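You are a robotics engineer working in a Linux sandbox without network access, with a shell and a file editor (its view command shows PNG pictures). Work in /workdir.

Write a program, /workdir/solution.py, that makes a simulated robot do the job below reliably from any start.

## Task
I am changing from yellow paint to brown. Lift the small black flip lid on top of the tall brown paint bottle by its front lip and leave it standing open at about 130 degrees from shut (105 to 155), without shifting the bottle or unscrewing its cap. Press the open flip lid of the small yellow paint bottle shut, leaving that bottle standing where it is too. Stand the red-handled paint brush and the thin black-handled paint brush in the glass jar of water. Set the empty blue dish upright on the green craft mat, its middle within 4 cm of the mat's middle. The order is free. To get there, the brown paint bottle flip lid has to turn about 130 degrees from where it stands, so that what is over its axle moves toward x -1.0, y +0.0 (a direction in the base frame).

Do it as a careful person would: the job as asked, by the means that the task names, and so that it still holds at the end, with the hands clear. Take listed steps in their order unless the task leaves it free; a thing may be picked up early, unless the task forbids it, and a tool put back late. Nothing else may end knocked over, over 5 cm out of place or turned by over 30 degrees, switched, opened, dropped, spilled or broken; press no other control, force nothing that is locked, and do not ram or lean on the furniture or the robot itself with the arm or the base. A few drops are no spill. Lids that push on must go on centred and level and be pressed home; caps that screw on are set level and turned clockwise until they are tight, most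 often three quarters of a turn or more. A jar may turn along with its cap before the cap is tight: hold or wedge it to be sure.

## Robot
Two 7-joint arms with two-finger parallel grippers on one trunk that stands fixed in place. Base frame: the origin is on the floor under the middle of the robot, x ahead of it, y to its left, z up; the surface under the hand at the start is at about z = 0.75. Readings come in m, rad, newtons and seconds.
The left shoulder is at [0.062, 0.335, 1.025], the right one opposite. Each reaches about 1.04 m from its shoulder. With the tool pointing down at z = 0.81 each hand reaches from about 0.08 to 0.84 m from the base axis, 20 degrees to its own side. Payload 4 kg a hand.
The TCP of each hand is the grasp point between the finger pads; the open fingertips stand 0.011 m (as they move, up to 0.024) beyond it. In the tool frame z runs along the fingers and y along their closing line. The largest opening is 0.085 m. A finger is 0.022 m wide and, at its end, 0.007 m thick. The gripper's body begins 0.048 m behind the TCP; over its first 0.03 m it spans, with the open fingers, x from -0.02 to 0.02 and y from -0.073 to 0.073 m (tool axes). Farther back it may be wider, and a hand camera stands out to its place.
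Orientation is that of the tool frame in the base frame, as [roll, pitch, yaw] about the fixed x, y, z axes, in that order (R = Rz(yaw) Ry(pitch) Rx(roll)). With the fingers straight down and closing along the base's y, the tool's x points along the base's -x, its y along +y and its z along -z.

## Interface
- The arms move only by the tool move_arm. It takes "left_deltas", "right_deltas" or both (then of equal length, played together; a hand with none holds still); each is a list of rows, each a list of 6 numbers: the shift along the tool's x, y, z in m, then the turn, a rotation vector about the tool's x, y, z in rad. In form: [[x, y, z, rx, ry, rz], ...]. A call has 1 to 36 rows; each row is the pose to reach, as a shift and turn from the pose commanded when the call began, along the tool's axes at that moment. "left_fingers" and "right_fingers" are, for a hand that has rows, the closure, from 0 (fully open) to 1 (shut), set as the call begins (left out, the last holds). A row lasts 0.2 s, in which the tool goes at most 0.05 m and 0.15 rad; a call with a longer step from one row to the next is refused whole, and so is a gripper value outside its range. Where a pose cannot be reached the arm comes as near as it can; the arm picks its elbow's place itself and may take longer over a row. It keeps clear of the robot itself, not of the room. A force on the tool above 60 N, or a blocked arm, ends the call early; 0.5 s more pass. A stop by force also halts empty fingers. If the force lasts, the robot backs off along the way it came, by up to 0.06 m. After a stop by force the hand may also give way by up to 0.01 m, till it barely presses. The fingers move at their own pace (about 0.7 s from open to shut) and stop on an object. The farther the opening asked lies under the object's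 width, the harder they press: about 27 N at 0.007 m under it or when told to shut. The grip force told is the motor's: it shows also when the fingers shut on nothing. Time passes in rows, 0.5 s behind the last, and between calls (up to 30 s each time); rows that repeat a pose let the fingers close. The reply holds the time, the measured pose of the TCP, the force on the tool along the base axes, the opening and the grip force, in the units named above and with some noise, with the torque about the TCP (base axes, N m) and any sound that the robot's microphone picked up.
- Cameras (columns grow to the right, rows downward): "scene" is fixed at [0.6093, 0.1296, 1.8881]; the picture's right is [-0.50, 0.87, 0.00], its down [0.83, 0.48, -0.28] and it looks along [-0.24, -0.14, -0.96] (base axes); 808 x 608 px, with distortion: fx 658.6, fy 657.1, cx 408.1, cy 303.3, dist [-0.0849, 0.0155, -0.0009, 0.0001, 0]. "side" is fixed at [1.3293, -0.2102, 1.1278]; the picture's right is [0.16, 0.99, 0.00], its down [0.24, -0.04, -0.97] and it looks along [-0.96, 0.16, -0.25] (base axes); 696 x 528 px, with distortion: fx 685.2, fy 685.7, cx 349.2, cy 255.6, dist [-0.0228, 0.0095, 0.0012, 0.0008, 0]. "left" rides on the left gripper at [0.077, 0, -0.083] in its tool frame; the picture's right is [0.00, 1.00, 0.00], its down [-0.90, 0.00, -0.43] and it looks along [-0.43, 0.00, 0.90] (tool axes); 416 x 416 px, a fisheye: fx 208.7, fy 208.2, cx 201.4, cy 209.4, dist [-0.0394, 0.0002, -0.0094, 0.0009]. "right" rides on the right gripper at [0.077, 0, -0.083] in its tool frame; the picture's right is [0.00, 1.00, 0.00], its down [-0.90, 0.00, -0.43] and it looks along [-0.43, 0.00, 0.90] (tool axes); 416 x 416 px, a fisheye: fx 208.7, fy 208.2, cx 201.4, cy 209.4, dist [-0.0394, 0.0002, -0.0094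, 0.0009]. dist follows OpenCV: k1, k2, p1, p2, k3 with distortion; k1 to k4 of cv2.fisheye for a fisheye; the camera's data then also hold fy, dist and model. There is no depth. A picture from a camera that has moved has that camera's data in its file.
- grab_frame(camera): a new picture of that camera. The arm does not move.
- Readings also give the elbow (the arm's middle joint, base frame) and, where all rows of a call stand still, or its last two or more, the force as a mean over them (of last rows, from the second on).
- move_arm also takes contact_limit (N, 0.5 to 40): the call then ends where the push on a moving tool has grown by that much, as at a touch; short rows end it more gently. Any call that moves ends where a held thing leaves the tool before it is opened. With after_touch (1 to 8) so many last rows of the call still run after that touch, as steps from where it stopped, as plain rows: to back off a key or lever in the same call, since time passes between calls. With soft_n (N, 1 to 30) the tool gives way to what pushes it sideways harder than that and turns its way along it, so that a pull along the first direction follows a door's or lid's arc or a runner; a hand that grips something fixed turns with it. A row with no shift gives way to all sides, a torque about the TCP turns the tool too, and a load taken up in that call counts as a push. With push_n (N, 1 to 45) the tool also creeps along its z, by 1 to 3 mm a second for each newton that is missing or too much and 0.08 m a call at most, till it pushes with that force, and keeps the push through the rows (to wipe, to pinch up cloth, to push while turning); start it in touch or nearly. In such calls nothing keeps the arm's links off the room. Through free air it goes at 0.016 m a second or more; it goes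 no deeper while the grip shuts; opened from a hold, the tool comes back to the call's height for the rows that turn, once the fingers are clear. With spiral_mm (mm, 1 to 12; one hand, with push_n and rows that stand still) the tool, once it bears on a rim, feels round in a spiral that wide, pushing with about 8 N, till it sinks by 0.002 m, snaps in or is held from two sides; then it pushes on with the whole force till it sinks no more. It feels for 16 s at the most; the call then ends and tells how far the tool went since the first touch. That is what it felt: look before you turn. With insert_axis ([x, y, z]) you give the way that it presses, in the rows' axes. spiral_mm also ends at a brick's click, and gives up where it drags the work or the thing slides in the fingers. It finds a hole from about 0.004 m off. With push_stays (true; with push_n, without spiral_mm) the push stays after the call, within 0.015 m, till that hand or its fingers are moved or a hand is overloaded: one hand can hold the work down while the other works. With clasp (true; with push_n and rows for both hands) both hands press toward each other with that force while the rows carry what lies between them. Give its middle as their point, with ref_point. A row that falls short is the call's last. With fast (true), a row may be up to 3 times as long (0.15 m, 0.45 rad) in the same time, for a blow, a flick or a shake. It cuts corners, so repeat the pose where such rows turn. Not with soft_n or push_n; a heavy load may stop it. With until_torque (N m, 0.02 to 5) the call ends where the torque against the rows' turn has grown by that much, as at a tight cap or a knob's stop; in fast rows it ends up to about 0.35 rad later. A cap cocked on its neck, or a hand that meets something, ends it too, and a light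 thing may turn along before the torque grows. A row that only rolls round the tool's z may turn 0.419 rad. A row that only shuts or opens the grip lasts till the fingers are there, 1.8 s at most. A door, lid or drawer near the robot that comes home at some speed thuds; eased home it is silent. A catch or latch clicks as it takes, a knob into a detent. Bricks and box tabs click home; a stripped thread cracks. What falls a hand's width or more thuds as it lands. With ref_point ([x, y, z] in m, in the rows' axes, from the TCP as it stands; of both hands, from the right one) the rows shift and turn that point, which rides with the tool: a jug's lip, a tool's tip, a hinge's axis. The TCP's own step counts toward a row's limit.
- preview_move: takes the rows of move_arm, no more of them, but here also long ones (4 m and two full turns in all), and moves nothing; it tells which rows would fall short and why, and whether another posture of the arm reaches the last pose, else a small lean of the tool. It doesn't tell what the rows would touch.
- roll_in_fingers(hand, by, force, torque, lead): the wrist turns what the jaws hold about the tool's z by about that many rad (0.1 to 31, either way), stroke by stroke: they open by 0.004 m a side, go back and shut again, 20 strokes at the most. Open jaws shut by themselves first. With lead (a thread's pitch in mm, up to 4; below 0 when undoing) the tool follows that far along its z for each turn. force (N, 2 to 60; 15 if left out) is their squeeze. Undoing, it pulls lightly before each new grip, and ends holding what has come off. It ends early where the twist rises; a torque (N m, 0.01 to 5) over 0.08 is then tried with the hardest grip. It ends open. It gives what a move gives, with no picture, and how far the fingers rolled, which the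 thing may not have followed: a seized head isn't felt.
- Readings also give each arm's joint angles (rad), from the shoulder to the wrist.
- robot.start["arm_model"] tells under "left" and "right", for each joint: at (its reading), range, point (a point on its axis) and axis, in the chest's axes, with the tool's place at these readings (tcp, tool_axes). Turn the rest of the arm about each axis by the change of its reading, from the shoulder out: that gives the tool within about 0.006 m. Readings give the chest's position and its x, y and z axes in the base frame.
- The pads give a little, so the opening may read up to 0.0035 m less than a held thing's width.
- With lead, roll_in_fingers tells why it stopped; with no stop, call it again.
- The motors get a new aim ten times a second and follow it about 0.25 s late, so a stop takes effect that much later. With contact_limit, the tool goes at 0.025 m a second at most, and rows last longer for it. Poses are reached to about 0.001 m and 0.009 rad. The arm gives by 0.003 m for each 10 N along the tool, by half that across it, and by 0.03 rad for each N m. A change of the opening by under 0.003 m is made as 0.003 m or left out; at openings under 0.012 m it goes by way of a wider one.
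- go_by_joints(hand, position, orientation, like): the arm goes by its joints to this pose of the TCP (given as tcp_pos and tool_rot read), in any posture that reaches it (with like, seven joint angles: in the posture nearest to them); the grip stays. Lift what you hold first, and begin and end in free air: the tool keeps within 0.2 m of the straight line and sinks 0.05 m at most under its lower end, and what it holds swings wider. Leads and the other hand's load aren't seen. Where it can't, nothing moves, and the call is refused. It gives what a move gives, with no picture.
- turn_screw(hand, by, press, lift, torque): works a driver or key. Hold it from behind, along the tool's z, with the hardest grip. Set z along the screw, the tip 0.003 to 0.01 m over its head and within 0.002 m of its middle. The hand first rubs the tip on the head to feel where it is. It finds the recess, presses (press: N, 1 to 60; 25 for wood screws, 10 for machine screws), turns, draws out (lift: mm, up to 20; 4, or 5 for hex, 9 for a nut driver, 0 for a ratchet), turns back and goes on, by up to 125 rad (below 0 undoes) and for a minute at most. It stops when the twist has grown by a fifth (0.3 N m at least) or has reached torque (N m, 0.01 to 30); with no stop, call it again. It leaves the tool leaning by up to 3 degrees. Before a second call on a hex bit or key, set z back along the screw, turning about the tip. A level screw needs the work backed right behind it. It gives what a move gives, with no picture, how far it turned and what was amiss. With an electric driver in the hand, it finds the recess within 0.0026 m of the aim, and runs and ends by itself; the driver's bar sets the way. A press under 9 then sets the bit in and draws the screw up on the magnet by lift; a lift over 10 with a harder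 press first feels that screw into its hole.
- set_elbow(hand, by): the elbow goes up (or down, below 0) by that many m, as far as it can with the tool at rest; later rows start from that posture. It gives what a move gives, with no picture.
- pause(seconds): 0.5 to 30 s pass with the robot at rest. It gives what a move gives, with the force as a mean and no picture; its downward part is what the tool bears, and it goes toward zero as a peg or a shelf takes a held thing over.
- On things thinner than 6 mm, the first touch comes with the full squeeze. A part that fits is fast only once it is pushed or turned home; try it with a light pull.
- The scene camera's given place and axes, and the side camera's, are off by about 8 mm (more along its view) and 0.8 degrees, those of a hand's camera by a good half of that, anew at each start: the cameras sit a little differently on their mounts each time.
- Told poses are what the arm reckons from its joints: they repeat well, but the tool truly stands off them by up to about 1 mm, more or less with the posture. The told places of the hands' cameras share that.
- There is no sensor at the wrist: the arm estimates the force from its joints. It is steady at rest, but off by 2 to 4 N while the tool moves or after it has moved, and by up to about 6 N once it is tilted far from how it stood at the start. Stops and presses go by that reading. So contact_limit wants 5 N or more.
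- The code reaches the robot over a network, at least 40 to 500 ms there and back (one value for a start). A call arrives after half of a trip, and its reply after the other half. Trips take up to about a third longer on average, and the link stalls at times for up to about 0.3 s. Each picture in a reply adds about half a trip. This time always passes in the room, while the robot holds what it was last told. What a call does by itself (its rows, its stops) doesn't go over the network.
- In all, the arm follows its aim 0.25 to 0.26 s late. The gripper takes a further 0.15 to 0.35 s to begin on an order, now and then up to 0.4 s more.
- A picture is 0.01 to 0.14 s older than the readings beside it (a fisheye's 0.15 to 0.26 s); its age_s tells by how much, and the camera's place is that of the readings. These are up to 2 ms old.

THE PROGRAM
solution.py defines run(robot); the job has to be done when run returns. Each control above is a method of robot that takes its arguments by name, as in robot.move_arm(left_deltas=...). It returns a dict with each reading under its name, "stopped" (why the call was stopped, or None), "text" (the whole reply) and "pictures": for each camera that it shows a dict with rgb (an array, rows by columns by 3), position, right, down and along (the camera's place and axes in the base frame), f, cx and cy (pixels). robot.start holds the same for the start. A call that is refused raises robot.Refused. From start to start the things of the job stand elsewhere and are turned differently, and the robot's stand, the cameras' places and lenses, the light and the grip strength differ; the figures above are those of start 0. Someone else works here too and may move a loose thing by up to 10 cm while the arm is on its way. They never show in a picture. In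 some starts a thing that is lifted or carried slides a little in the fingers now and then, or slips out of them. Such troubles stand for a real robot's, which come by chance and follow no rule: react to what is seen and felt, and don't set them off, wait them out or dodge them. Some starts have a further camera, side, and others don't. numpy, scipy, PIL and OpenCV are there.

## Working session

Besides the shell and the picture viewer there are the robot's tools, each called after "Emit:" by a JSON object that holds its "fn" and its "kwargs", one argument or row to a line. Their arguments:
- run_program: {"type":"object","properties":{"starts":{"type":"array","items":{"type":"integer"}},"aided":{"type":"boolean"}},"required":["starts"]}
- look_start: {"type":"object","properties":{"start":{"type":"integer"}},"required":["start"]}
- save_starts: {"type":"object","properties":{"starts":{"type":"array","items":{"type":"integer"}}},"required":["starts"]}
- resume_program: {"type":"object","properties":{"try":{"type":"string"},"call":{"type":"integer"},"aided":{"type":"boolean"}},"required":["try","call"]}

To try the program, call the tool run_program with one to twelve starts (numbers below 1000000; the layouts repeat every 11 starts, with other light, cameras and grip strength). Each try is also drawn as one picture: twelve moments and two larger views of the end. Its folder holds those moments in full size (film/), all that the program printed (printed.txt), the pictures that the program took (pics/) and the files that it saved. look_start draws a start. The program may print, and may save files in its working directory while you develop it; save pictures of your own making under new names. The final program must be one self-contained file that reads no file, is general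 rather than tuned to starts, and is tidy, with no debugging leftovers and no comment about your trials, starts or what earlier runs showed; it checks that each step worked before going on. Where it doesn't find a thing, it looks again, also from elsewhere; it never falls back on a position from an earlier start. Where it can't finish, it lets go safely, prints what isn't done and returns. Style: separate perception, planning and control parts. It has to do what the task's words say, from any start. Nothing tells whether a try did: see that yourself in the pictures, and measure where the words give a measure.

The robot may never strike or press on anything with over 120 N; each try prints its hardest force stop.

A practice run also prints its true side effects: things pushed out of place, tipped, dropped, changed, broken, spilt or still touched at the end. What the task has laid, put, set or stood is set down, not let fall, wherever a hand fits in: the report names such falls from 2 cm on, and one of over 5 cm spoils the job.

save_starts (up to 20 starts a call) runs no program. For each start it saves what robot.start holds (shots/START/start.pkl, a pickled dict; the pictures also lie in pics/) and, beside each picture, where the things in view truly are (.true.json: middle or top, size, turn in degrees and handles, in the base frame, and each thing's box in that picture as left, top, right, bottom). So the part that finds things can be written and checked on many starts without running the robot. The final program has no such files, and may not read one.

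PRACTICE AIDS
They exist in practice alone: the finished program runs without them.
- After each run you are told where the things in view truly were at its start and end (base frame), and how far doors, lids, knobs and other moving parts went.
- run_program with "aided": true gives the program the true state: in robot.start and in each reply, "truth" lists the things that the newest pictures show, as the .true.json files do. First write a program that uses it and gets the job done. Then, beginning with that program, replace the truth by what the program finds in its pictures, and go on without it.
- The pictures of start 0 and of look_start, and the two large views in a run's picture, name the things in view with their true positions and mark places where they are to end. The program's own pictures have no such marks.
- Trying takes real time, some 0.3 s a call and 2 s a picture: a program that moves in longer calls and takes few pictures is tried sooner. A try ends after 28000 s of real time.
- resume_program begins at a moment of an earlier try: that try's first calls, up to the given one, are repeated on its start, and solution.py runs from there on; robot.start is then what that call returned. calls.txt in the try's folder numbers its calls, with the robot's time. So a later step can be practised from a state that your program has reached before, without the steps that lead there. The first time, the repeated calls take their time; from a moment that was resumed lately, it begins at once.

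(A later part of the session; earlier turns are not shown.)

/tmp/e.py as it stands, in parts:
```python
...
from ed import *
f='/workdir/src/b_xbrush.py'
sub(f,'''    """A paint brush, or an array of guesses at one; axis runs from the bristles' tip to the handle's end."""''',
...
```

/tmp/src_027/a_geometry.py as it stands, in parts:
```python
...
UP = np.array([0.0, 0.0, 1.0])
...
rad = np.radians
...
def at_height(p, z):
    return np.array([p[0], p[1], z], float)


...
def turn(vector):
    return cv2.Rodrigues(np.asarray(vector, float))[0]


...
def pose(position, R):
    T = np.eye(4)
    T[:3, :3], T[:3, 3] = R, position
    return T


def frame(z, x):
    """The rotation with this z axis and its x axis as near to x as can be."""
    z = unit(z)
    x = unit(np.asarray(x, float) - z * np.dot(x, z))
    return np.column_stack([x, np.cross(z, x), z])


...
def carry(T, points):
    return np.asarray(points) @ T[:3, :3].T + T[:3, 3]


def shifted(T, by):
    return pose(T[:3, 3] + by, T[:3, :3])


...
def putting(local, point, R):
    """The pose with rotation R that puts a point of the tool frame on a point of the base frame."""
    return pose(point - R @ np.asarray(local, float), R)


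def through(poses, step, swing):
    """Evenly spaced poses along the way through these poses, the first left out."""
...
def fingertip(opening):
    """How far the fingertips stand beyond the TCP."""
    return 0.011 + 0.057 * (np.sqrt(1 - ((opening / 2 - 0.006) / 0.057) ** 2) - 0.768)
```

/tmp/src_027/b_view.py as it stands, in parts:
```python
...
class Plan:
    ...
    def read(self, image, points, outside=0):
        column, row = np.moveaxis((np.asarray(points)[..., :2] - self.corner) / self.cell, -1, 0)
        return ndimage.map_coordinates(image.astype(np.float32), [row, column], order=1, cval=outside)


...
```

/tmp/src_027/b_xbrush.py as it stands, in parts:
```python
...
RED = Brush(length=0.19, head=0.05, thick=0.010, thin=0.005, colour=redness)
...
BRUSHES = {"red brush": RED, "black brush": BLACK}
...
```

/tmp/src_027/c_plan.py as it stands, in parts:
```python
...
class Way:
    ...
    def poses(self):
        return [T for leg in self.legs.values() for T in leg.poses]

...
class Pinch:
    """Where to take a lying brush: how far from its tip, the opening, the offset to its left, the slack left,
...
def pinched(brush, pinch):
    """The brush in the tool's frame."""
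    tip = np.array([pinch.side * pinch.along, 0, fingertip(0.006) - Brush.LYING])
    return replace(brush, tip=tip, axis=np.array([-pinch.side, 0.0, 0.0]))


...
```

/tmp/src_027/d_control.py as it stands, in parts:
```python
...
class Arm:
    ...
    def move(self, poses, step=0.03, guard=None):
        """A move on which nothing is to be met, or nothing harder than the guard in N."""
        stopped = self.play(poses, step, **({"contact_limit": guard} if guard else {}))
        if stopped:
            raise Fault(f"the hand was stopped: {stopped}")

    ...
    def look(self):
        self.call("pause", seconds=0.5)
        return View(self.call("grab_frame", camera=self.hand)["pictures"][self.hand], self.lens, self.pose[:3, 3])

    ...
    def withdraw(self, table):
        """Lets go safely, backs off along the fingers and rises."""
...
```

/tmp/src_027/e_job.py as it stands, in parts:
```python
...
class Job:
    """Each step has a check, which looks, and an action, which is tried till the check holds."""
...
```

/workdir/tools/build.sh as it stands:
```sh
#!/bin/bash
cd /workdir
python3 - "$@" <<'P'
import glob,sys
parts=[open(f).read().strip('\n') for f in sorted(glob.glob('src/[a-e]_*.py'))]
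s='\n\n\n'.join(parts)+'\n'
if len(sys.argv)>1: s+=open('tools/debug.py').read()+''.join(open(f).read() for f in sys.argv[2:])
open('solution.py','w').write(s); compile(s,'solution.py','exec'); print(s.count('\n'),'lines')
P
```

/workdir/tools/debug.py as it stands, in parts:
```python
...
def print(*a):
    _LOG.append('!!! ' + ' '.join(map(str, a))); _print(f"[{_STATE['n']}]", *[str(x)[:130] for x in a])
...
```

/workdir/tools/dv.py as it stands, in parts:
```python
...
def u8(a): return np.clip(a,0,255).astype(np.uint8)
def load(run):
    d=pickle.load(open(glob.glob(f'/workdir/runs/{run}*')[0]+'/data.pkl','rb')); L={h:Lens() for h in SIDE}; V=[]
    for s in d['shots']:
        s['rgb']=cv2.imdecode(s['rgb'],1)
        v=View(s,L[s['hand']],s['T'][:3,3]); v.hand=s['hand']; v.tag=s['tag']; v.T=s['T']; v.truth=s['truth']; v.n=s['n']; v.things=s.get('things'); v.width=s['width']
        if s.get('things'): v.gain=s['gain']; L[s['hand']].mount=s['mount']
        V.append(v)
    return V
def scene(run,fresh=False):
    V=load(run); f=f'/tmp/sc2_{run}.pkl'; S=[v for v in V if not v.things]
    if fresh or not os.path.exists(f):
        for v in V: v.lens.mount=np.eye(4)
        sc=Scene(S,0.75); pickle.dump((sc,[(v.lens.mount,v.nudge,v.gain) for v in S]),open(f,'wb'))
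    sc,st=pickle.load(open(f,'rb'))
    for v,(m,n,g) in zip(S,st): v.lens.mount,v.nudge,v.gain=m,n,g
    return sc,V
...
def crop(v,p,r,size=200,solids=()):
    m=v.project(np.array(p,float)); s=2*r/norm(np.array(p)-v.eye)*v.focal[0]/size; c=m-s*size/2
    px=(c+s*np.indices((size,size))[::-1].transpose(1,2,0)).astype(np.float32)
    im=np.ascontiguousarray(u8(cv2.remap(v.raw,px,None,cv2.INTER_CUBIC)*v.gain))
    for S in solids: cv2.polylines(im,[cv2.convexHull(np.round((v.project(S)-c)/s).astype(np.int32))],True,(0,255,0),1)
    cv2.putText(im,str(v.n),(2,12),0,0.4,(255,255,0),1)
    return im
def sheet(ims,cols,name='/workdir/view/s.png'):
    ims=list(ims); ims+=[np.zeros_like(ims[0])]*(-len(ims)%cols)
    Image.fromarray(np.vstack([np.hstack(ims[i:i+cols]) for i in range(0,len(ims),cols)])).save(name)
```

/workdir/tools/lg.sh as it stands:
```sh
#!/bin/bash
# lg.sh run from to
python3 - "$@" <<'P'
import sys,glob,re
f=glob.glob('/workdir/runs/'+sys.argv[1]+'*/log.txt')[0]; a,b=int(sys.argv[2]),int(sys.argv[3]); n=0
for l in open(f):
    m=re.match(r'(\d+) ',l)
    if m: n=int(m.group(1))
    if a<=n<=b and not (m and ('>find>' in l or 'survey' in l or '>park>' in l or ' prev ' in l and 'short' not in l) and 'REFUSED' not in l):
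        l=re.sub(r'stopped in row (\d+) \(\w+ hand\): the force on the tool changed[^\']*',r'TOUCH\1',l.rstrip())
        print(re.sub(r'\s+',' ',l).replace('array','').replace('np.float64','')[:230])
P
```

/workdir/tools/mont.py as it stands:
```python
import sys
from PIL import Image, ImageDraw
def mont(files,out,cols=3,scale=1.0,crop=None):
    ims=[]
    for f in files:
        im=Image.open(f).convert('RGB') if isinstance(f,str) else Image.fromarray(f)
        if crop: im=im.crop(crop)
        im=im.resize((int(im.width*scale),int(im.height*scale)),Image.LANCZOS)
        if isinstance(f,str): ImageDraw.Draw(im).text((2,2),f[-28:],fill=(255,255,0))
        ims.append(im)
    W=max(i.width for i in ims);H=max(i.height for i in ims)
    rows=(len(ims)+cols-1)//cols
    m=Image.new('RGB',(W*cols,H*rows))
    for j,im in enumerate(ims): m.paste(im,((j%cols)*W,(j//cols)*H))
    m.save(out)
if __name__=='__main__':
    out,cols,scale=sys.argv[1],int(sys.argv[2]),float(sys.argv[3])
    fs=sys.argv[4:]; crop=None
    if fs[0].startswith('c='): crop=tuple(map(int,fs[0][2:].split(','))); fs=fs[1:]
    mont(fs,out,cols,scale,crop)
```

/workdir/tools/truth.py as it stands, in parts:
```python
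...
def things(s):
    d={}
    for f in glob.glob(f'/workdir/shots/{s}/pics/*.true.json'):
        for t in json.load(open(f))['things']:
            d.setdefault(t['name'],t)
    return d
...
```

```bash
cd /workdir; sed -i "s#'/workdir/src/#'src/#" /tmp/e.py; python3 /tmp/e.py; sed -n 205,246p src/b_view.py; python3 - <<'E'
import pickle
exec(open('/workdir/tools/dv.py').read())
D=pickle.load(open('/tmp/held.pkl','rb'))
for d in D:
    held=pinched(BRUSHES[d['name']],Pinch(d['along'],0,0,0,d['side']))
    if not sits_as_taken(held,d['view']): print('alarm',d['run'])
print(np.array([d['view'].gain for d in D[:16]]))
E
```

```text
    ratio = np.log((colours + 8) / (TABLE_COLOUR + 8)).astype(np.float32)
    light = ratio.mean(-1)
    return np.maximum(norm(ratio - light[..., None]) / tint, np.maximum(light / 0.25, -light / shade))


def commonest(values):
    """The densest spot among rows of log colours."""
    peak = np.median(values, 0)
    for width in (0.3, 0.2, 0.12, 0.12):
        peak = np.average(values, 0, np.exp(-(norm(values - peak) / width) ** 2) + 1e-12)
    return peak


class Mosaic:
    """The table from above, fused from the survey's views, with the table at its usual colour."""

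    def __init__(self, views, table):
        self.table = table
        self.plan = Plan(WORKSPACE[0], np.add(WORKSPACE[1], 0.1), 0.002)
        self.floor = self.plan.points(table + 0.002)
        middle = Plan(WORKSPACE[0], (0.25, 0.35), 0.005).points(table)
        for lens in dict.fromkeys(view.lens for view in views):
            own = [view for view in views if view.lens is lens]
            colours, count = fused(own, middle, 0.4)
            gain = TABLE_COLOUR / np.exp(commonest(np.log(colours[count > 1] + 1)))
            for view in own:
                view.gain = (view.gain * gain).astype(np.float32)
        for _ in range(2):
            self.colours, self.count = fused(views, self.floor, 0.4)
            for view in views:
                self.match(view)

    def match(self, view):
        """Sets a view's gain so that it agrees with the mosaic."""
        floor = self.floor[::2, ::2]
        colours, seen = view.sample(floor)
        seen &= (self.count[::2, ::2] > 2) & (apart(floor, view.eye) < 2 * (view.eye[2] - self.table))
        if seen.sum() > 200:
            ratio = np.log((self.colours[::2, ::2][seen] + 1) / (colours[seen] + 1))
            view.gain = (view.gain * np.exp(commonest(ratio))).astype(np.float32)


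alarm 027_start142
[[1.1768 1.2205 1.2377]
 [1.1732 1.214  1.2265]
 [1.0698 1.0638 1.0553]
 [1.0483 1.0417 1.0306]
 [1.1257 1.107  1.0738]
 [1.1463 1.1292 1.0944]
 [1.1565 1.207  1.2316]
 [1.2237 1.2839 1.3193]
 [0.9958 1.0367 1.0529]
 [0.9547 0.9956 1.0154]
 [1.0583 1.0175 0.985 ]
 [0.9792 0.9421 0.9142]
 [1.1769 1.112  1.0591]
 [1.1596 1.0919 1.036 ]
 [1.0652 1.1078 1.1263]
 [0.9447 0.9814 0.998 ]]
```

```bash
cd /workdir; cat > /tmp/x.py <<'E'

def _run(robot):
    job = Job(robot); arm = job.arms['right']
    grasp = pose([0.5599, -0.335, 0.7751], frame([0, 0, -1], [0.017, -1, 0]))
    pinch = Pinch(0.14, 0.0178, 0, 0.009, -1)
    held = pinched(RED, pinch)
    print('sits', sits_as_taken(held, arm.look()))
    arm.opened = 0.0178; arm.trail = [grasp]
    high = shifted(arm.pose, UP * 0.07)
    arm.move([high]); 
    down = next(returning_ways('right', grasp, pinch))
    arm.move([pose(at_height(grasp[:3, 3], 1.027), grasp[:3, :3])])
    for T in down.poses[:1] + through(down.poses, 0.03, 0.2):
        arm.move([T]); arm.look()
    arm.trail[1:] = []
    arm.withdraw(0.75); arm.look()
E
tools/build.sh debug /tmp/x.py
```

```text
1959 lines
```

Emit:
{"fn": "resume_program", "kwargs": {
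  "try": "027_start142",
  "call": 431,
  "aided": true
}}

```text
start 142: the program ran to its end; ended at 821 s after 37 calls; force stops 0; side effects: none; picture: runs/028_start142/film.png
truly, at the start (base frame, m): brown paint bottle flip lid middle [0.537, 0.101, 0.9], turned to -0.0 degrees (shut 0.0, open 165.0); flat paint brush middle [0.564, -0.275, 0.754], turned -180.0 degrees; brush water jar middle [0.425, -0.335, 0.797], turned 90.0 degrees; round paint brush middle [0.679, -0.275, 0.754], turned -179.0 degrees; blue mixing dish middle [0.505, -0.245, 0.764], turned 90.0 degrees; green craft mat middle [0.403, 0.301, 0.751], turned 145.0 degrees; yellow paint bottle flip lid middle [0.403, -0.203, 0.855], turned to 100.0 degrees (shut 0.0, open 165.0); brown paint bottle cap middle [0.537, 0.101, 0.889], turned 90.0 degrees; brown paint bottle middle [0.537, 0.101, 0.821], turned 90.0 degrees; decoupage glue bottle flip lid middle [0.596, 0.11, 0.842], turned to -0.0 degrees (shut 0.0, open 165.0); white paint bottle flip lid middle [0.391, -0.245, 0.846], turned to -0.0 degrees (shut 0.0, open 165.0); decoupage glue bottle cap middle [0.595, 0.11, 0.832], turned 98.0 degrees; white paint bottle cap middle [0.39, -0.245, 0.835], turned 75.0 degrees; yellow paint bottle cap middle [0.42, -0.2, 0.835], turned 100.0 degrees; loaded glue stick middle [0.237, 0.011, 0.881], slid to 0.0 (shut 0.0, open 0.055); decoupage glue bottle middle [0.595, 0.11, 0.793], turned 98.0 degrees
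truly, at the end (base frame, m): brown paint bottle flip lid middle [0.511, 0.102, 0.905], turned to 134.6 degrees (shut 0.0, open 165.0); flat paint brush middle [0.558, -0.262, 0.754], turned -179.0 degrees; brush water jar middle [0.425, -0.335, 0.797], turned 90.0 degrees; round paint brush middle [0.679, -0.275, 0.754], turned -179.0 degrees; blue mixing dish middle [0.404, 0.298, 0.766], turned 90.0 degrees; green craft mat middle [0.403, 0.301, 0.751], turned 145.0 degrees; yellow paint bottle flip lid middle [0.421, -0.2, 0.846], turned to -0.0 degrees (shut 0.0, open 165.0); white paint bottle flip lid middle [0.391, -0.245, 0.846], turned to -0.0 degrees (shut 0.0, open 165.0); white paint bottle cap middle [0.39, -0.245, 0.835], turned 75.0 degrees; yellow paint bottle cap middle [0.42, -0.2, 0.835], turned 100.0 degrees; wooden plaque middle [0.625, -0.3, 0.753], turned 94.0 degrees; teal wooden round middle [0.605, -0.43, 0.752], turned 90.0 degrees; white paint bottle middle [0.39, -0.245, 0.794], turned 75.0 degrees; yellow paint bottle middle [0.42, -0.2, 0.794], turned 100.0 degrees; craft heat tool middle [0.489, -0.511, 0.776], turned 82.0 degrees; wooden bee middle [0.71, -0.31, 0.753], turned 40.0 degrees
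truly, parts that move: brown paint bottle flip lid turns from 0 (shut) to 165 (open) degrees: -0 at the start, -0 to 134.6 on the way, 134.6 at the end; yellow paint bottle flip lid turns from 0 (shut) to 165 (open) degrees: 100 at the start, -0 to 100 on the way, -0 at the end; decoupage glue bottle flip lid turns from 0 (shut) to 165 (open) degrees: -0 at the start, -0 to -0 on the way, -0 at the end; white paint bottle flip lid turns from 0 (shut) to 165 (open) degrees: -0 at the start, -0 to -0 on the way, -0 at the end; loaded glue stick slides from 0 (shut) to 55 (open) mm: 0 at the start, 0 to 0 on the way, 0 at the end; glue gun trigger turns from 0 (shut) to 20 (open) degrees: -0 at the start, -0 to -0 on the way, -0 at the end; heat tool switch slides from 0 (shut) to 6 (open) mm: 0 at the start, 0 to 0 on the way, 0 at the end
[2] sits False
[37] real 48 cpu 1
```

```bash
cd /workdir; grep -v "^ *#" runs/028_start142/log.txt | sed 's/  */ /g' | cut -c1-150; cat > /tmp/a.py <<'E'
exec(open('/workdir/tools/dv.py').read())
V=load('028_start142')
sheet([u8(v.raw)[60:400,120:290] for v in V],6)
E
python3 /tmp/a.py
```

```text
!!! sits False
 TRUE flat ~ush [0.446, -0.258, 0.938] 177
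 HELD flat [-1. -1. 90.] tilt 177
3 t784 r move move [ 0.4447 -0.259 1.0278] F[-0.7 0.1 0.2] w0.0063 
 TRUE flat ~ush [0.559, -0.334, 0.937] 177
 HELD flat [-2. 0. 89.] tilt 177
4 t785 r move move [ 0.5601 -0.3359 1.0261] F[-0.3 0.7 0.6] w0.0063 
 TRUE flat ~ush [0.558, -0.291, 0.903] 143
 HELD flat [-2. 1. 89.] tilt 143
5 t787 r move move [ 0.5594 -0.3501 0.9695] F[ 0. -0.4 1.3] w0.0063 
 TRUE flat ~ush [0.558, -0.292, 0.902] 143
 HELD flat [-1. 1. 89.] tilt 143
 HELD flat [-1. 1. 89.] tilt 143
 TRUE flat ~ush [0.559, -0.293, 0.875] 143
 HELD flat [-1. 1. 89.] tilt 143
8 t790 r move move [ 0.5604 -0.3514 0.9427] F[ 1.9 -0.6 1.6] w0.0063 
 TRUE flat ~ush [0.559, -0.292, 0.875] 143
 HELD flat [-2. 0. 90.] tilt 143
 HELD flat [-2. 0. 90.] tilt 143
 TRUE flat ~ush [0.559, -0.292, 0.847] 143
 HELD flat [-1. 1. 89.] tilt 143
11 t792 r move move [ 0.5611 -0.3506 0.9143] F[ 0.8 -0.1 1.3] w0.0063 
 TRUE flat ~ush [0.559, -0.291, 0.847] 143
 HELD flat [-2. 0. 89.] tilt 143
 HELD flat [-2. 0. 89.] tilt 143
 TRUE flat ~ush [0.558, -0.289, 0.823] 139
 HELD flat [-6. 0. 89.] tilt 139
14 t795 r move move [ 0.5597 -0.3509 0.8873] F[-0.2 -0.3 2.8] w0.0063 
 TRUE flat ~ush [0.557, -0.289, 0.823] 139
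 HELD flat [-6. 2. 89.] tilt 139
 HELD flat [-6. 2. 89.] tilt 139
 TRUE flat ~ush [0.558, -0.277, 0.807] 126
 HELD flat [-22. 1. 87.] tilt 126
17 t798 r move move [ 0.5606 -0.35 0.8595] F[ 0.1 -0.6 2.1] w0.0059 
 HELD flat [-22. 1. 87.] tilt 126
 HELD flat [-22. 1. 87.] tilt 126
 TRUE flat ~ush [0.559, -0.273, 0.796] 118
 HELD flat [-41. 1. 79.] tilt 118
20 t800 r move move [ 0.561 -0.3476 0.8438] F[ 0.2 -0.1 1.5] w0.0059 
 TRUE flat ~ush [0.558, -0.272, 0.796] 118
 HELD flat [-41. 1. 79.] tilt 118
 HELD flat [-41. 1. 79.] tilt 118
 TRUE flat ~ush [0.559, -0.268, 0.785] 110
 HELD flat [-56. 1. 66.] tilt 110
23 t803 r move move [ 0.5607 -0.3431 0.8278] F[ 0.5 -0.3 0.5] w0.0059 
 TRUE flat ~ush [0.558, -0.267, 0.785] 110
 HELD flat [-57. 1. 66.] tilt 110
 HELD flat [-57. 1. 66.] tilt 110
 TRUE flat ~ush [0.558, -0.265, 0.774] 103
 HELD flat [-67. 1. 49.] tilt 103
26 t806 r move move [ 0.5598 -0.3393 0.8105] F[0.7 0.2 0.7] w0.0059 
 HELD flat [-67. 0. 49.] tilt 103
 HELD flat [-67. 0. 49.] tilt 103
 TRUE flat ~ush [0.558, -0.264, 0.764] 96
 HELD flat [-72. 1. 30.] tilt 96
29 t810 r move move [ 0.5603 -0.3358 0.7939] F[ 0.5 -0.3 0.9] w0.0059 
 HELD flat [-72. 1. 30.] tilt 96
 HELD flat [-72. 1. 30.] tilt 96
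 TRUE flat ~ush [0.558, -0.262, 0.754] 89
 HELD flat [-73. 1. 23.] tilt 89
32 t814 r move withdraw>put_back>feel [ 0.5597 -0.3347 0.7766] F[0.4 0.9 1.3] w0.0059 ["stopped in row 12 (right hand): the force on the tool changed 
 TRUE flat ~ush [0.558, -0.262, 0.754] 90
33 t816 r move withdraw>put_back>release>grip [ 0.5597 -0.3346 0.7766] F[0.6 1.1 0.5] w0.0178 
34 t817 r move withdraw>move [ 0.5596 -0.3355 0.8269] F[ 0.2 0.4 -0.6] w0.0178 
35 t819 r move withdraw>rise>move [ 0.5596 -0.3353 1.001 ] F[-1. 0.7 -0.4] w0.0178 
!!! real 48 cpu 1
```

View /workdir/view/s.png

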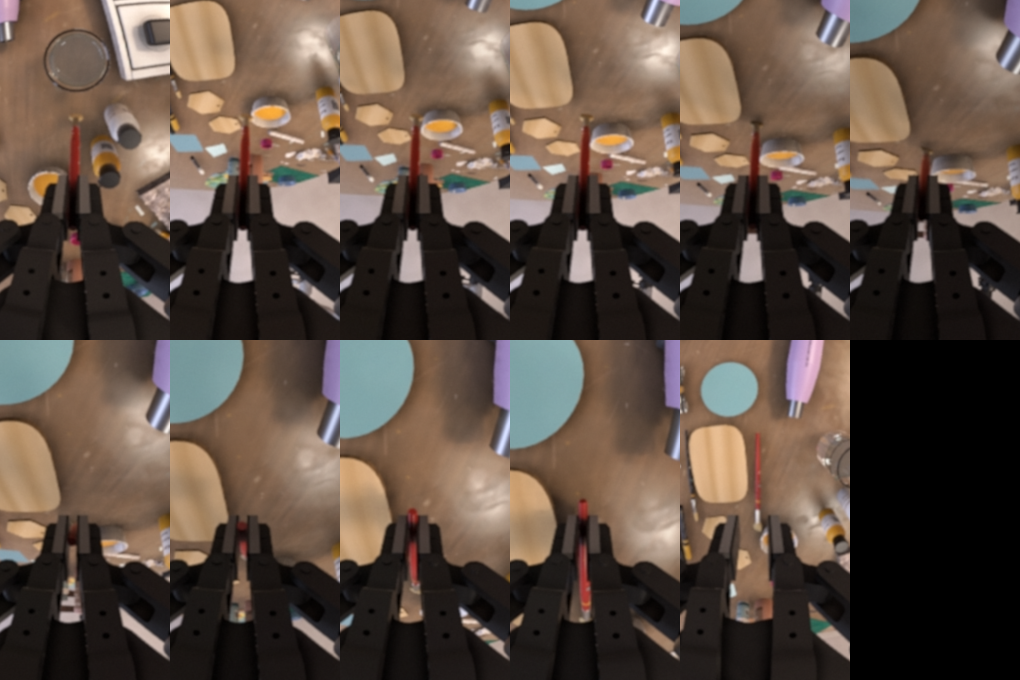

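```bash
cd /workdir; cat > /tmp/x.py <<'E'

_init = Job.__init__
def _only(self, robot):
    _init(self, robot); self.steps = {k: v for k, v in self.steps.items() if 'brush' in k}
Job.__init__ = _only
_take, _pp, _seen = Job.take_brush, pinch_pose, set()
def take_brush(self, name, way):
    global pinch_pose
    if name in _seen or 'swing' not in way.legs: return _take(self, name, way)
    _seen.add(name)
    def bent(brush, pinch, kin):
        T = _pp(brush, pinch, kin); tips = [0, 0, fingertip(0.006)]
        return putting(tips, carry(T, tips) + UP * 0.001, T[:3, :3] @ turn([0, pinch.side * rad(14), 0]))
    pinch_pose = bent
    try: arm, held = _take(self, name, way)
    finally: pinch_pose = _pp
    print('bent', held.axis, way.pinch.side)
    return arm, pinched(self.scene.things[name], way.pinch)
Job.take_brush = take_brush
E
tools/build.sh debug /tmp/x.py
```

```text
1962 lines
```

Emit:
{"fn": "resume_program", "kwargs": {
  "try": "027_start142",
  "call": 364,
  "aided": true
}}

```text
start 142: the program ran to its end; ended at 2147 s after 801 calls; force stops 0; side effects: none; picture: runs/029_start142/film.png
truly, at the start (base frame, m): brown paint bottle flip lid middle [0.537, 0.101, 0.9], turned to -0.0 degrees (shut 0.0, open 165.0); flat paint brush middle [0.564, -0.275, 0.754], turned -180.0 degrees; brush water jar middle [0.425, -0.335, 0.797], turned 90.0 degrees; round paint brush middle [0.679, -0.275, 0.754], turned -179.0 degrees; blue mixing dish middle [0.505, -0.245, 0.764], turned 90.0 degrees; green craft mat middle [0.403, 0.301, 0.751], turned 145.0 degrees; yellow paint bottle flip lid middle [0.403, -0.203, 0.855], turned to 100.0 degrees (shut 0.0, open 165.0); brown paint bottle cap middle [0.537, 0.101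, 0.889], turned 90.0 degrees; brown paint bottle middle [0.537, 0.101, 0.821], turned 90.0 degrees; decoupage glue bottle flip lid middle [0.596, 0.11, 0.842], turned to -0.0 degrees (shut 0.0, open 165.0); white paint bottle flip lid middle [0.391, -0.245, 0.846], turned to -0.0 degrees (shut 0.0, open 165.0); decoupage glue bottle cap middle [0.595, 0.11, 0.832], turned 98.0 degrees; white paint bottle cap middle [0.39, -0.245, 0.835], turned 75.0 degrees; yellow paint bottle cap middle [0.42, -0.2, 0.835], turned 100.0 degrees; loaded glue stick middle [0.237, 0.011, 0.881], slid to 0.0 (shut 0.0, open 0.055); decoupage glue bottle middle [0.595, 0.11, 0.793], turned 98.0 degrees
truly, at the end (base frame, m): brown paint bottle flip lid middle [0.511, 0.102, 0.905], turned to 134.6 degrees (shut 0.0, open 165.0); flat paint brush middle [0.424, -0.317, 0.836], turned 172.0 degrees; brush water jar middle [0.425, -0.335, 0.797], turned 90.0 degrees; round paint brush middle [0.434, -0.319, 0.833], turned -31.0 degrees; blue mixing dish middle [0.404, 0.298, 0.766], turned 90.0 degrees; green craft mat middle [0.403, 0.301, 0.751], turned 145.0 degrees; yellow paint bottle flip lid middle [0.421, -0.2, 0.846], turned to -0.0 degrees (shut 0.0, open 165.0); white paint bottle flip lid middle [0.391, -0.245, 0.846], turned to -0.0 degrees (shut 0.0, open 165.0); yellow paint bottle cap middle [0.42, -0.2, 0.835], turned 100.0 degrees; white paint bottle cap middle [0.39, -0.245, 0.835], turned 75.0 degrees; yellow paint bottle middle [0.42, -0.2, 0.794], turned 100.0 degrees; white paint bottle middle [0.39, -0.245, 0.794], turned 75.0 degrees; yellow paint dish middle [0.515, -0.155, 0.764], turned 90.0 degrees; loaded glue stick middle [0.237, 0.011, 0.881], slid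 to 0.0 (shut 0.0, open 0.055); glue gun plug middle [0.312, -0.352, 0.789], turned 90.0 degrees; hot glue gun middle [0.254, -0.006, 0.827], turned 90.0 degrees
truly, parts that move: brown paint bottle flip lid turns from 0 (shut) to 165 (open) degrees: -0 at the start, -0 to 134.6 on the way, 134.6 at the end; yellow paint bottle flip lid turns from 0 (shut) to 165 (open) degrees: 100 at the start, -0 to 100 on the way, -0 at the end; decoupage glue bottle flip lid turns from 0 (shut) to 165 (open) degrees: -0 at the start, -0 to -0 on the way, -0 at the end; white paint bottle flip lid turns from 0 (shut) to 165 (open) degrees: -0 at the start, -0 to -0 on the way, -0 at the end; loaded glue stick slides from 0 (shut) to 55 (open) mm: 0 at the start, 0 to 0 on the way, 0 at the end; glue gun trigger turns from 0 (shut) to 20 (open) degrees: -0 at the start, -0 to -0 on the way, -0 at the end; heat tool switch slides from 0 (shut) to 6 (open) mm: 0 at the start, 0 to 0 on the way, 0 at the end; fairy light switch slides from 0 (shut) to 6 (open) mm: 0 at the start, 0 to 0 on the way, 0 at the end
[85] Trying to stand the red brush in the jar: a finger came down on something
[124] Trying to stand the red brush in the jar: what the hand held has slipped out
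[262] Trying to stand the black brush in the jar: a finger came down on something
[457] Trying to stand the black brush in the jar: the jar isn't found
[601] Trying to stand the red brush in the jar: the jar isn't found
[757] Trying to stand the black brush in the jar: the jar isn't found
[801] Stopped: KeyError('too many calls')
[801] Not done: stand the red brush in the jar; stand the black brush in the jar
[801] real 1303 cpu 227
```

```bash
cd /workdir; tools/lg.sh 029_start142 60 345 | cut -c1-170 | grep -v "rise>move\|travel>"; cat > /tmp/a.py <<'E'
exec(open('/workdir/tools/dv.py').read())
V=load('029_start142'); foot=np.array([0.425,-0.335,0.7508])
W=[v for v in V if 'is_standing>find>look' in v.tag and v.n<460]
print([v.n for v in W])
sheet([crop(v,foot+UP*0.094,0.06,260) for v in W[:4]+W[-12:]],4)
E
python3 /tmp/a.py
```

```text
 # find jar {'foot': ([ 0.4255, -0.3345, 0.7508])} (0s)
 # is_standing red brush False {'tip': ([ 0.5582, -0.1908, 0.7548]), 'axis': ([ 0.017 , -0.9999, 0. ])} (1s)
 # find red brush {'tip': ([ 0.5581, -0.1909, 0.7548]), 'axis': ([ 0.0168, -0.9999, 0. ])} (2s)
 # best_pinch 0.140 open 0.0176 off -0.0008 slack 0.0090 (0s)
 # plan right cost 0.002 z0 [ 0. 0. -1.] end [ 0.443 -0.299 0.918] z [-0.22 -0.9 -0.37] (1s)
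 # best_pinch 0.140 open 0.0176 off -0.0007 slack 0.0090 (0s)
83 t820 r move stand_brush>take_brush>take_brush>grip [ 0.5592 -0.3307 0.8542] F[0.2 1.9 0. ] w0.0178
 HELD flat [42. -1. 57.] tilt 90
84 t822 r move stand_brush>take_brush>take_brush>move [ 0.5604 -0.3422 0.7993] F[0. 1.1 0.1] w0.0178
 HELD flat [43. 0. 35.] tilt 90
85 t825 r move stand_brush>take_brush>take_brush>touch_down>feel [ 0.5593 -0.3368 0.7771] F[ 0.8 -0.2 1.4] w0.0178 ["TOUCH14's line, as far along as "]
!!! Trying to stand the red brush in the jar: a finger came down on something
86 t826 r move withdraw>withdraw>move [ 0.5594 -0.3488 0.8251] F[ 0.1 0. -0.6] w0.0178
 # find jar {'foot': ([ 0.4255, -0.3345, 0.7508])} (0s)
 # is_standing red brush False {'tip': ([ 0.5581, -0.1909, 0.7548]), 'axis': ([ 0.0168, -0.9999, 0. ])} (2s)
 # find red brush {'tip': ([ 0.5582, -0.1913, 0.7548]), 'axis': ([ 0.0171, -0.9999, 0. ])} (2s)
 # best_pinch 0.144 open 0.0174 off -0.0007 slack 0.0090 (0s)
 # plan right cost 0.005 z0 [ 0. 0. -1.] end [ 0.426 -0.374 0.921] z [-0.02 0.93 -0.37] (1s)
 # best_pinch 0.144 open 0.0177 off -0.0006 slack 0.0095 (0s)
120 t872 r move stand_brush>take_brush>take_brush>grip [ 0.5595 -0.3354 0.8546] F[ 1.1 1.1 -0.3] w0.0175
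 HELD flat [49. -0. 46.] tilt 90
121 t874 r move stand_brush>take_brush>take_brush>move [ 0.5599 -0.3356 0.8002] F[1.7 0.3 0.2] w0.0175
 HELD flat [47. -0. 21.] tilt 90
122 t878 r move stand_brush>take_brush>take_brush>touch_down>feel [ 0.5603 -0.3341 0.7752] F[0.5 0.6 0. ] w0.0175 ["TOUCH15's line, as far along as "]
 TRUE flat ~ush [0.558, -0.287, 0.754] 90
 HELD flat [48. -1. 21.] tilt 90
123 t879 r move stand_brush>take_brush>take_brush>take>grip [ 0.5599 -0.3347 0.7751] F[ 0.7 1. -0.2] w0.0066
 TRUE flat ~ush [0.541, -0.38, 0.755] 89
124 t882 r move stand_brush>carry_brush>carry>move [ 0.5615 -0.3353 1.0281] F[0.8 0.9 1.6] w0.0 ['heard: thud', 'stopped in row 12 (right hand): the held thing left the t
!!! Trying to stand the red brush in the jar: what the hand held has slipped out
 TRUE flat ~ush [0.538, -0.379, 0.754] 90
 # find jar {'foot': ([ 0.4255, -0.3345, 0.7508])} (1s)
 # is_standing red brush False {'tip': ([ 0.5599, -0.2403, 0.7548]), 'axis': ([ 0.0171, -0.9999, 0. ])} (2s)
 # find red brush {'tip': ([ 0.5307, -0.4726, 0.7548]), 'axis': ([0.0945, 0.9955, 0. ])} (8s)
 # best_pinch 0.124 open 0.0198 off 0.0000 slack 0.0120 (0s)
 # plan right cost 0.000 z0 [ 0. 0. -1.] end [ 0.421 -0.381 0.903] z [ 0.09 0.92 -0.37] (0s)
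 # best_pinch 0.124 open 0.0198 off 0.0000 slack 0.0120 (0s)
171 t959 r move stand_brush>take_brush>take_brush>grip [ 0.5425 -0.349 0.855 ] F[ 0.4 -0.2 -0.2] w0.0196
 HELD flat [31. 1. 46.] tilt 90
172 t960 r move stand_brush>take_brush>take_brush>move [ 0.5425 -0.3488 0.8 ] F[ 0.4 0.8 -1.1] w0.0196
 HELD flat [30. 1. 21.] tilt 90
173 t964 r move stand_brush>take_brush>take_brush>touch_down>feel [ 0.5424 -0.3493 0.7751] F[ 0.2 1.2 -0.5] w0.0196 ["TOUCH15's line, as far along as "]
 HELD flat [30. 1. 21.] tilt 90
174 t966 r move stand_brush>take_brush>take_brush>take>grip [ 0.5424 -0.3493 0.7752] F[ 0.5 1.3 -0.8] w0.0077
 TRUE flat ~ush [0.43, -0.288, 1.007] 90
 HELD flat [31. 1. 21.] tilt 90
175 t970 r move stand_brush>carry_brush>carry>move [ 0.4335 -0.2573 1.0278] F[ 0.9 1. -1.3] w0.0077
 TRUE flat ~ush [0.431, -0.288, 1.007] 90
 HELD flat [30. 0. 21.] tilt 90
 HELD flat [30. 0. 21.] tilt 90
 TRUE flat ~ush [0.428, -0.3, 0.964] 158
 HELD flat [30. 1. 20.] tilt 158
178 t974 r move stand_brush>carry_brush>carry>move [ 0.4281 -0.3072 0.9992] F[-0.1 -0.9 2.1] w0.0077
 HELD flat [30. 1. 20.] tilt 158
 HELD flat [30. 1. 20.] tilt 158
 TRUE flat ~ush [0.427, -0.299, 0.932] 158
 HELD flat [30. 1. 20.] tilt 158
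181 t979 r move stand_brush>move [ 0.4274 -0.3064 0.9674] F[-0.2 0.3 2.8] w0.0077
 TRUE flat ~ush [0.426, -0.32, 0.843] 157
 HELD flat [31. 1. 19.] tilt 157
182 t984 r move stand_brush>touch_down>feel [ 0.4262 -0.3264 0.8792] F[ 0.1 -0.7 2.6] w0.0077 ["TOUCH24's line, as far along as "]
 TRUE flat ~ush [0.425, -0.316, 0.837] 150
183 t986 r move stand_brush>release>grip [ 0.4262 -0.3263 0.8793] F[ 0.1 -0.9 2.6] w0.0252
184 t987 r move withdraw>withdraw>move [ 0.4216 -0.3735 0.8982] F[-1. -0.1 2.8] w0.0252
 # find jar {'foot': ([ 0.4255, -0.3345, 0.7508])} (1s)
 # is_standing red brush True {'tip': ([ 0.4228, -0.3644, 0.7578]), 'axis': ([0.033 , 0.5082, 0.8606])} (2s)
 # find jar {'foot': ([ 0.4255, -0.3345, 0.7508])} (0s)
 # is_standing black brush False {'tip': ([ 0.6784, -0.1837, 0.7548]), 'axis': ([ 0.0088, -1. , 0. ])} (1s)
 # find black brush {'tip': ([ 0.6775, -0.1842, 0.7548]), 'axis': ([ 0.0122, -0.9999, 0. ])} (2s)
 # best_pinch 0.124 open 0.0130 off 0.0027 slack -0.0045 (0s)
 # best_pinch 0.036 open 0.0195 off 0.0000 slack 0.0120 (0s)
 # plan right cost 0.032 z0 [ 0. 0. -1.] end [ 0.564 -0.043 0.785] z [ 0. 0. -1.] (6s)
 # best_pinch 0.036 open 0.0195 off 0.0000 slack 0.0120 (0s)
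218 t1054 r move stand_brush>lay_clear>take_brush>take_brush>grip [ 0.6765 -0.2205 0.8548] F[0.8 0.4 0.1] w0.0196
 HELD round [56. -0. 45.] tilt 89
219 t1055 r move stand_brush>lay_clear>take_brush>take_brush>move [ 0.6782 -0.2191 0.7995] F[ 0.2 0.8 -0.5] w0.0196
 HELD round [56. 1. 21.] tilt 89
220 t1059 r move stand_brush>lay_clear>take_brush>take_brush>touch_down>feel [ 0.6785 -0.2187 0.7753] F[1. 1.2 0. ] w0.0196 ["TOUCH16's line, as far along as "]
 HELD round [56. 1. 22.] tilt 89
221 t1061 r move stand_brush>lay_clear>take_brush>take_brush>take>grip [ 0.6786 -0.2187 0.7755] F[ 0.7 1. -0.1] w0.0063
 TRUE round~ush [0.569, -0.097, 0.892] 89
 HELD round [54. 1. 22.] tilt 89
222 t1066 r move stand_brush>lay_clear>carry>move [ 0.5159 -0.1072 0.9136] F[ 0.2 1.2 -0.8] w0.0063
 TRUE round~ush [0.536, -0.06, 0.776] 89
 HELD round [54. 1. 22.] tilt 89
 HELD yello [-12. 72. 34.] tilt 0
223 t1069 r move stand_brush>lay_clear>carry>move [ 0.489 -0.087 0.7976] F[0.2 1.3 0.6] w0.0063
 TRUE round~ush [0.535, -0.061, 0.754] 89
 HELD round [54. 1. 21.] tilt 89
 HELD yello [-12. 71. 11.] tilt 0
224 t1072 r move stand_brush>lay_clear>touch_down>feel [ 0.4885 -0.0881 0.775 ] F[0.2 0.7 0.5] w0.0063 ["TOUCH15's line, as far along as "]
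 TRUE round~ush [0.536, -0.061, 0.754] 89
225 t1074 r move stand_brush>lay_clear>release>grip [ 0.4886 -0.0879 0.7751] F[1. 0.1 0.5] w0.0161
226 t1075 r move withdraw>withdraw>move [ 0.4892 -0.0879 0.8254] F[ 0.7 1.7 -0.3] w0.0161
 # find jar {'foot': ([ 0.4255, -0.3345, 0.7508])} (1s)
 # is_standing black brush False {'tip': ([ 0.4578, -0.1067, 0.7543]), 'axis': ([0.8562, 0.5167, 0.004 ])} (2s)
 # find black brush {'tip': ([ 0.4595, -0.1055, 0.7548]), 'axis': ([0.8557, 0.5175, 0. ])} (6s)
 # best_pinch 0.124 open 0.0175 off 0.0000 slack 0.0120 (0s)
 # plan right cost 0.021 z0 [ 0. 0. -1.] end [ 0.44 -0.393 0.898] z [-0.02 0.97 -0.26] (28s)
 # best_pinch 0.124 open 0.0175 off 0.0000 slack 0.0120 (0s)
260 t1152 r move stand_brush>take_brush>take_brush>grip [ 0.5659 -0.0409 0.8544] F[ 1.1 1.7 -0.8] w0.0171
 HELD round [-43. -0. 58.] tilt 89
261 t1154 r move stand_brush>take_brush>take_brush>move [ 0.5842 -0.032 0.7999] F[ 0.2 -0.3 -1. ] w0.0171
 HELD round [-43. 1. 35.] tilt 89
262 t1157 r move stand_brush>take_brush>take_brush>touch_down>feel [ 0.579 -0.0344 0.7772] F[-0.5 0.4 0.6] w0.0171 ["TOUCH14's line, as far along as "]
!!! Trying to stand the black brush in the jar: a finger came down on something
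263 t1159 r move withdraw>withdraw>move [ 0.5892 -0.0283 0.8251] F[ 0.3 0.3 -1.2] w0.0171
 # find jar {'foot': ([ 0.4255, -0.3345, 0.7508])} (1s)
 # is_standing black brush False {'tip': ([ 0.4595, -0.1055, 0.7548]), 'axis': ([0.8557, 0.5175, 0. ])} (2s)
 # find black brush {'tip': ([ 0.4596, -0.1056, 0.7548]), 'axis': ([0.8553, 0.5182, 0. ])} (2s)
 # best_pinch 0.124 open 0.0175 off 0.0000 slack 0.0120 (0s)
 # plan right cost 0.021 z0 [ 0. 0. -1.] end [ 0.44 -0.393 0.898] z [-0.02 0.97 -0.26] (32s)
 # best_pinch 0.124 open 0.0175 off 0.0000 slack 0.0120 (0s)
297 t1237 r move stand_brush>take_brush>take_brush>grip [ 0.5661 -0.0416 0.855 ] F[ 0.8 2.1 -1.5] w0.0171
 HELD round [-38. 2. 46.] tilt 89
298 t1238 r move stand_brush>take_brush>take_brush>move [ 0.5677 -0.0399 0.7996] F[ 0.6 1.1 -1. ] w0.0171
 HELD round [-38. 1. 21.] tilt 89
299 t1242 r move stand_brush>take_brush>take_brush>touch_down>feel [ 0.568 -0.0415 0.7754] F[ 0.8 0.1 -0.3] w0.0171 ["TOUCH16's line, as far along as "]
 TRUE round~ush [0.536, -0.061, 0.754] 90
 HELD round [-38. 1. 21.] tilt 90
300 t1244 r move stand_brush>take_brush>take_brush>take>grip [ 0.568 -0.0415 0.7755] F[ 1.1 0.2 -1. ] w0.0059
 TRUE round~ush [0.455, -0.344, 1.008] 89
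 HELD round [-38. -0. 22.] tilt 89
301 t1249 r move stand_brush>carry_brush>carry>move [ 0.4653 -0.3072 1.0293] F[ 1.2 1.2 -0.4] w0.0059
 TRUE round~ush [0.427, -0.449, 1.005] 90
 HELD round [-37. -1. 21.] tilt 90
302 t1251 r move stand_brush>carry_brush>carry>move [ 0.4272 -0.4116 1.0266] F[-0.3 1.6 -1.2] w0.0059
 HELD round [-38. -1. 22.] tilt 90
 HELD round [-38. -1. 22.] tilt 90
 TRUE round~ush [0.437, -0.311, 0.961] 165
 HELD round [-37. -1. 21.] tilt 165
305 t1256 r move stand_brush>carry_brush>carry>move [ 0.4381 -0.3215 1.0021] F[0.3 0.5 2.9] w0.0059
 TRUE round~ush [0.437, -0.311, 0.96] 165
 HELD round [-37. -1. 21.] tilt 165
 HELD round [-37. -1. 21.] tilt 165
 TRUE round~ush [0.437, -0.312, 0.929] 165
 HELD round [-38. -1. 20.] tilt 165
308 t1260 r move stand_brush>move [ 0.4379 -0.3221 0.9705] F[-0.7 -0.6 3.3] w0.0059
 TRUE round~ush [0.437, -0.326, 0.841] 164
 HELD flat [-38. -13. 31.] tilt 150
 HELD round [-37. -1. 20.] tilt 164
309 t1266 r move stand_brush>touch_down>feel [ 0.4385 -0.336 0.8817] F[-0.8 -1.7 3.3] w0.0059 ["TOUCH24's line, as far along as "]
 TRUE flat ~ush [0.424, -0.317, 0.836] 149; round~ush [0.434, -0.319, 0.833] 151
310 t1267 r move stand_brush>release>grip [ 0.4385 -0.3358 0.8819] F[-0.7 -1.7 3.2] w0.0248
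311 t1268 r move withdraw>withdraw>move [ 0.4397 -0.3849 0.8939] F[-1. 0.1 2.6] w0.0248
[54, 57, 60, 63, 91, 94, 97, 100, 128, 131, 134, 137, 189, 192, 195, 198, 231, 234, 237, 240, 268, 271, 274, 277, 316, 319, 322, 325, 448, 451, 454, 457]
```

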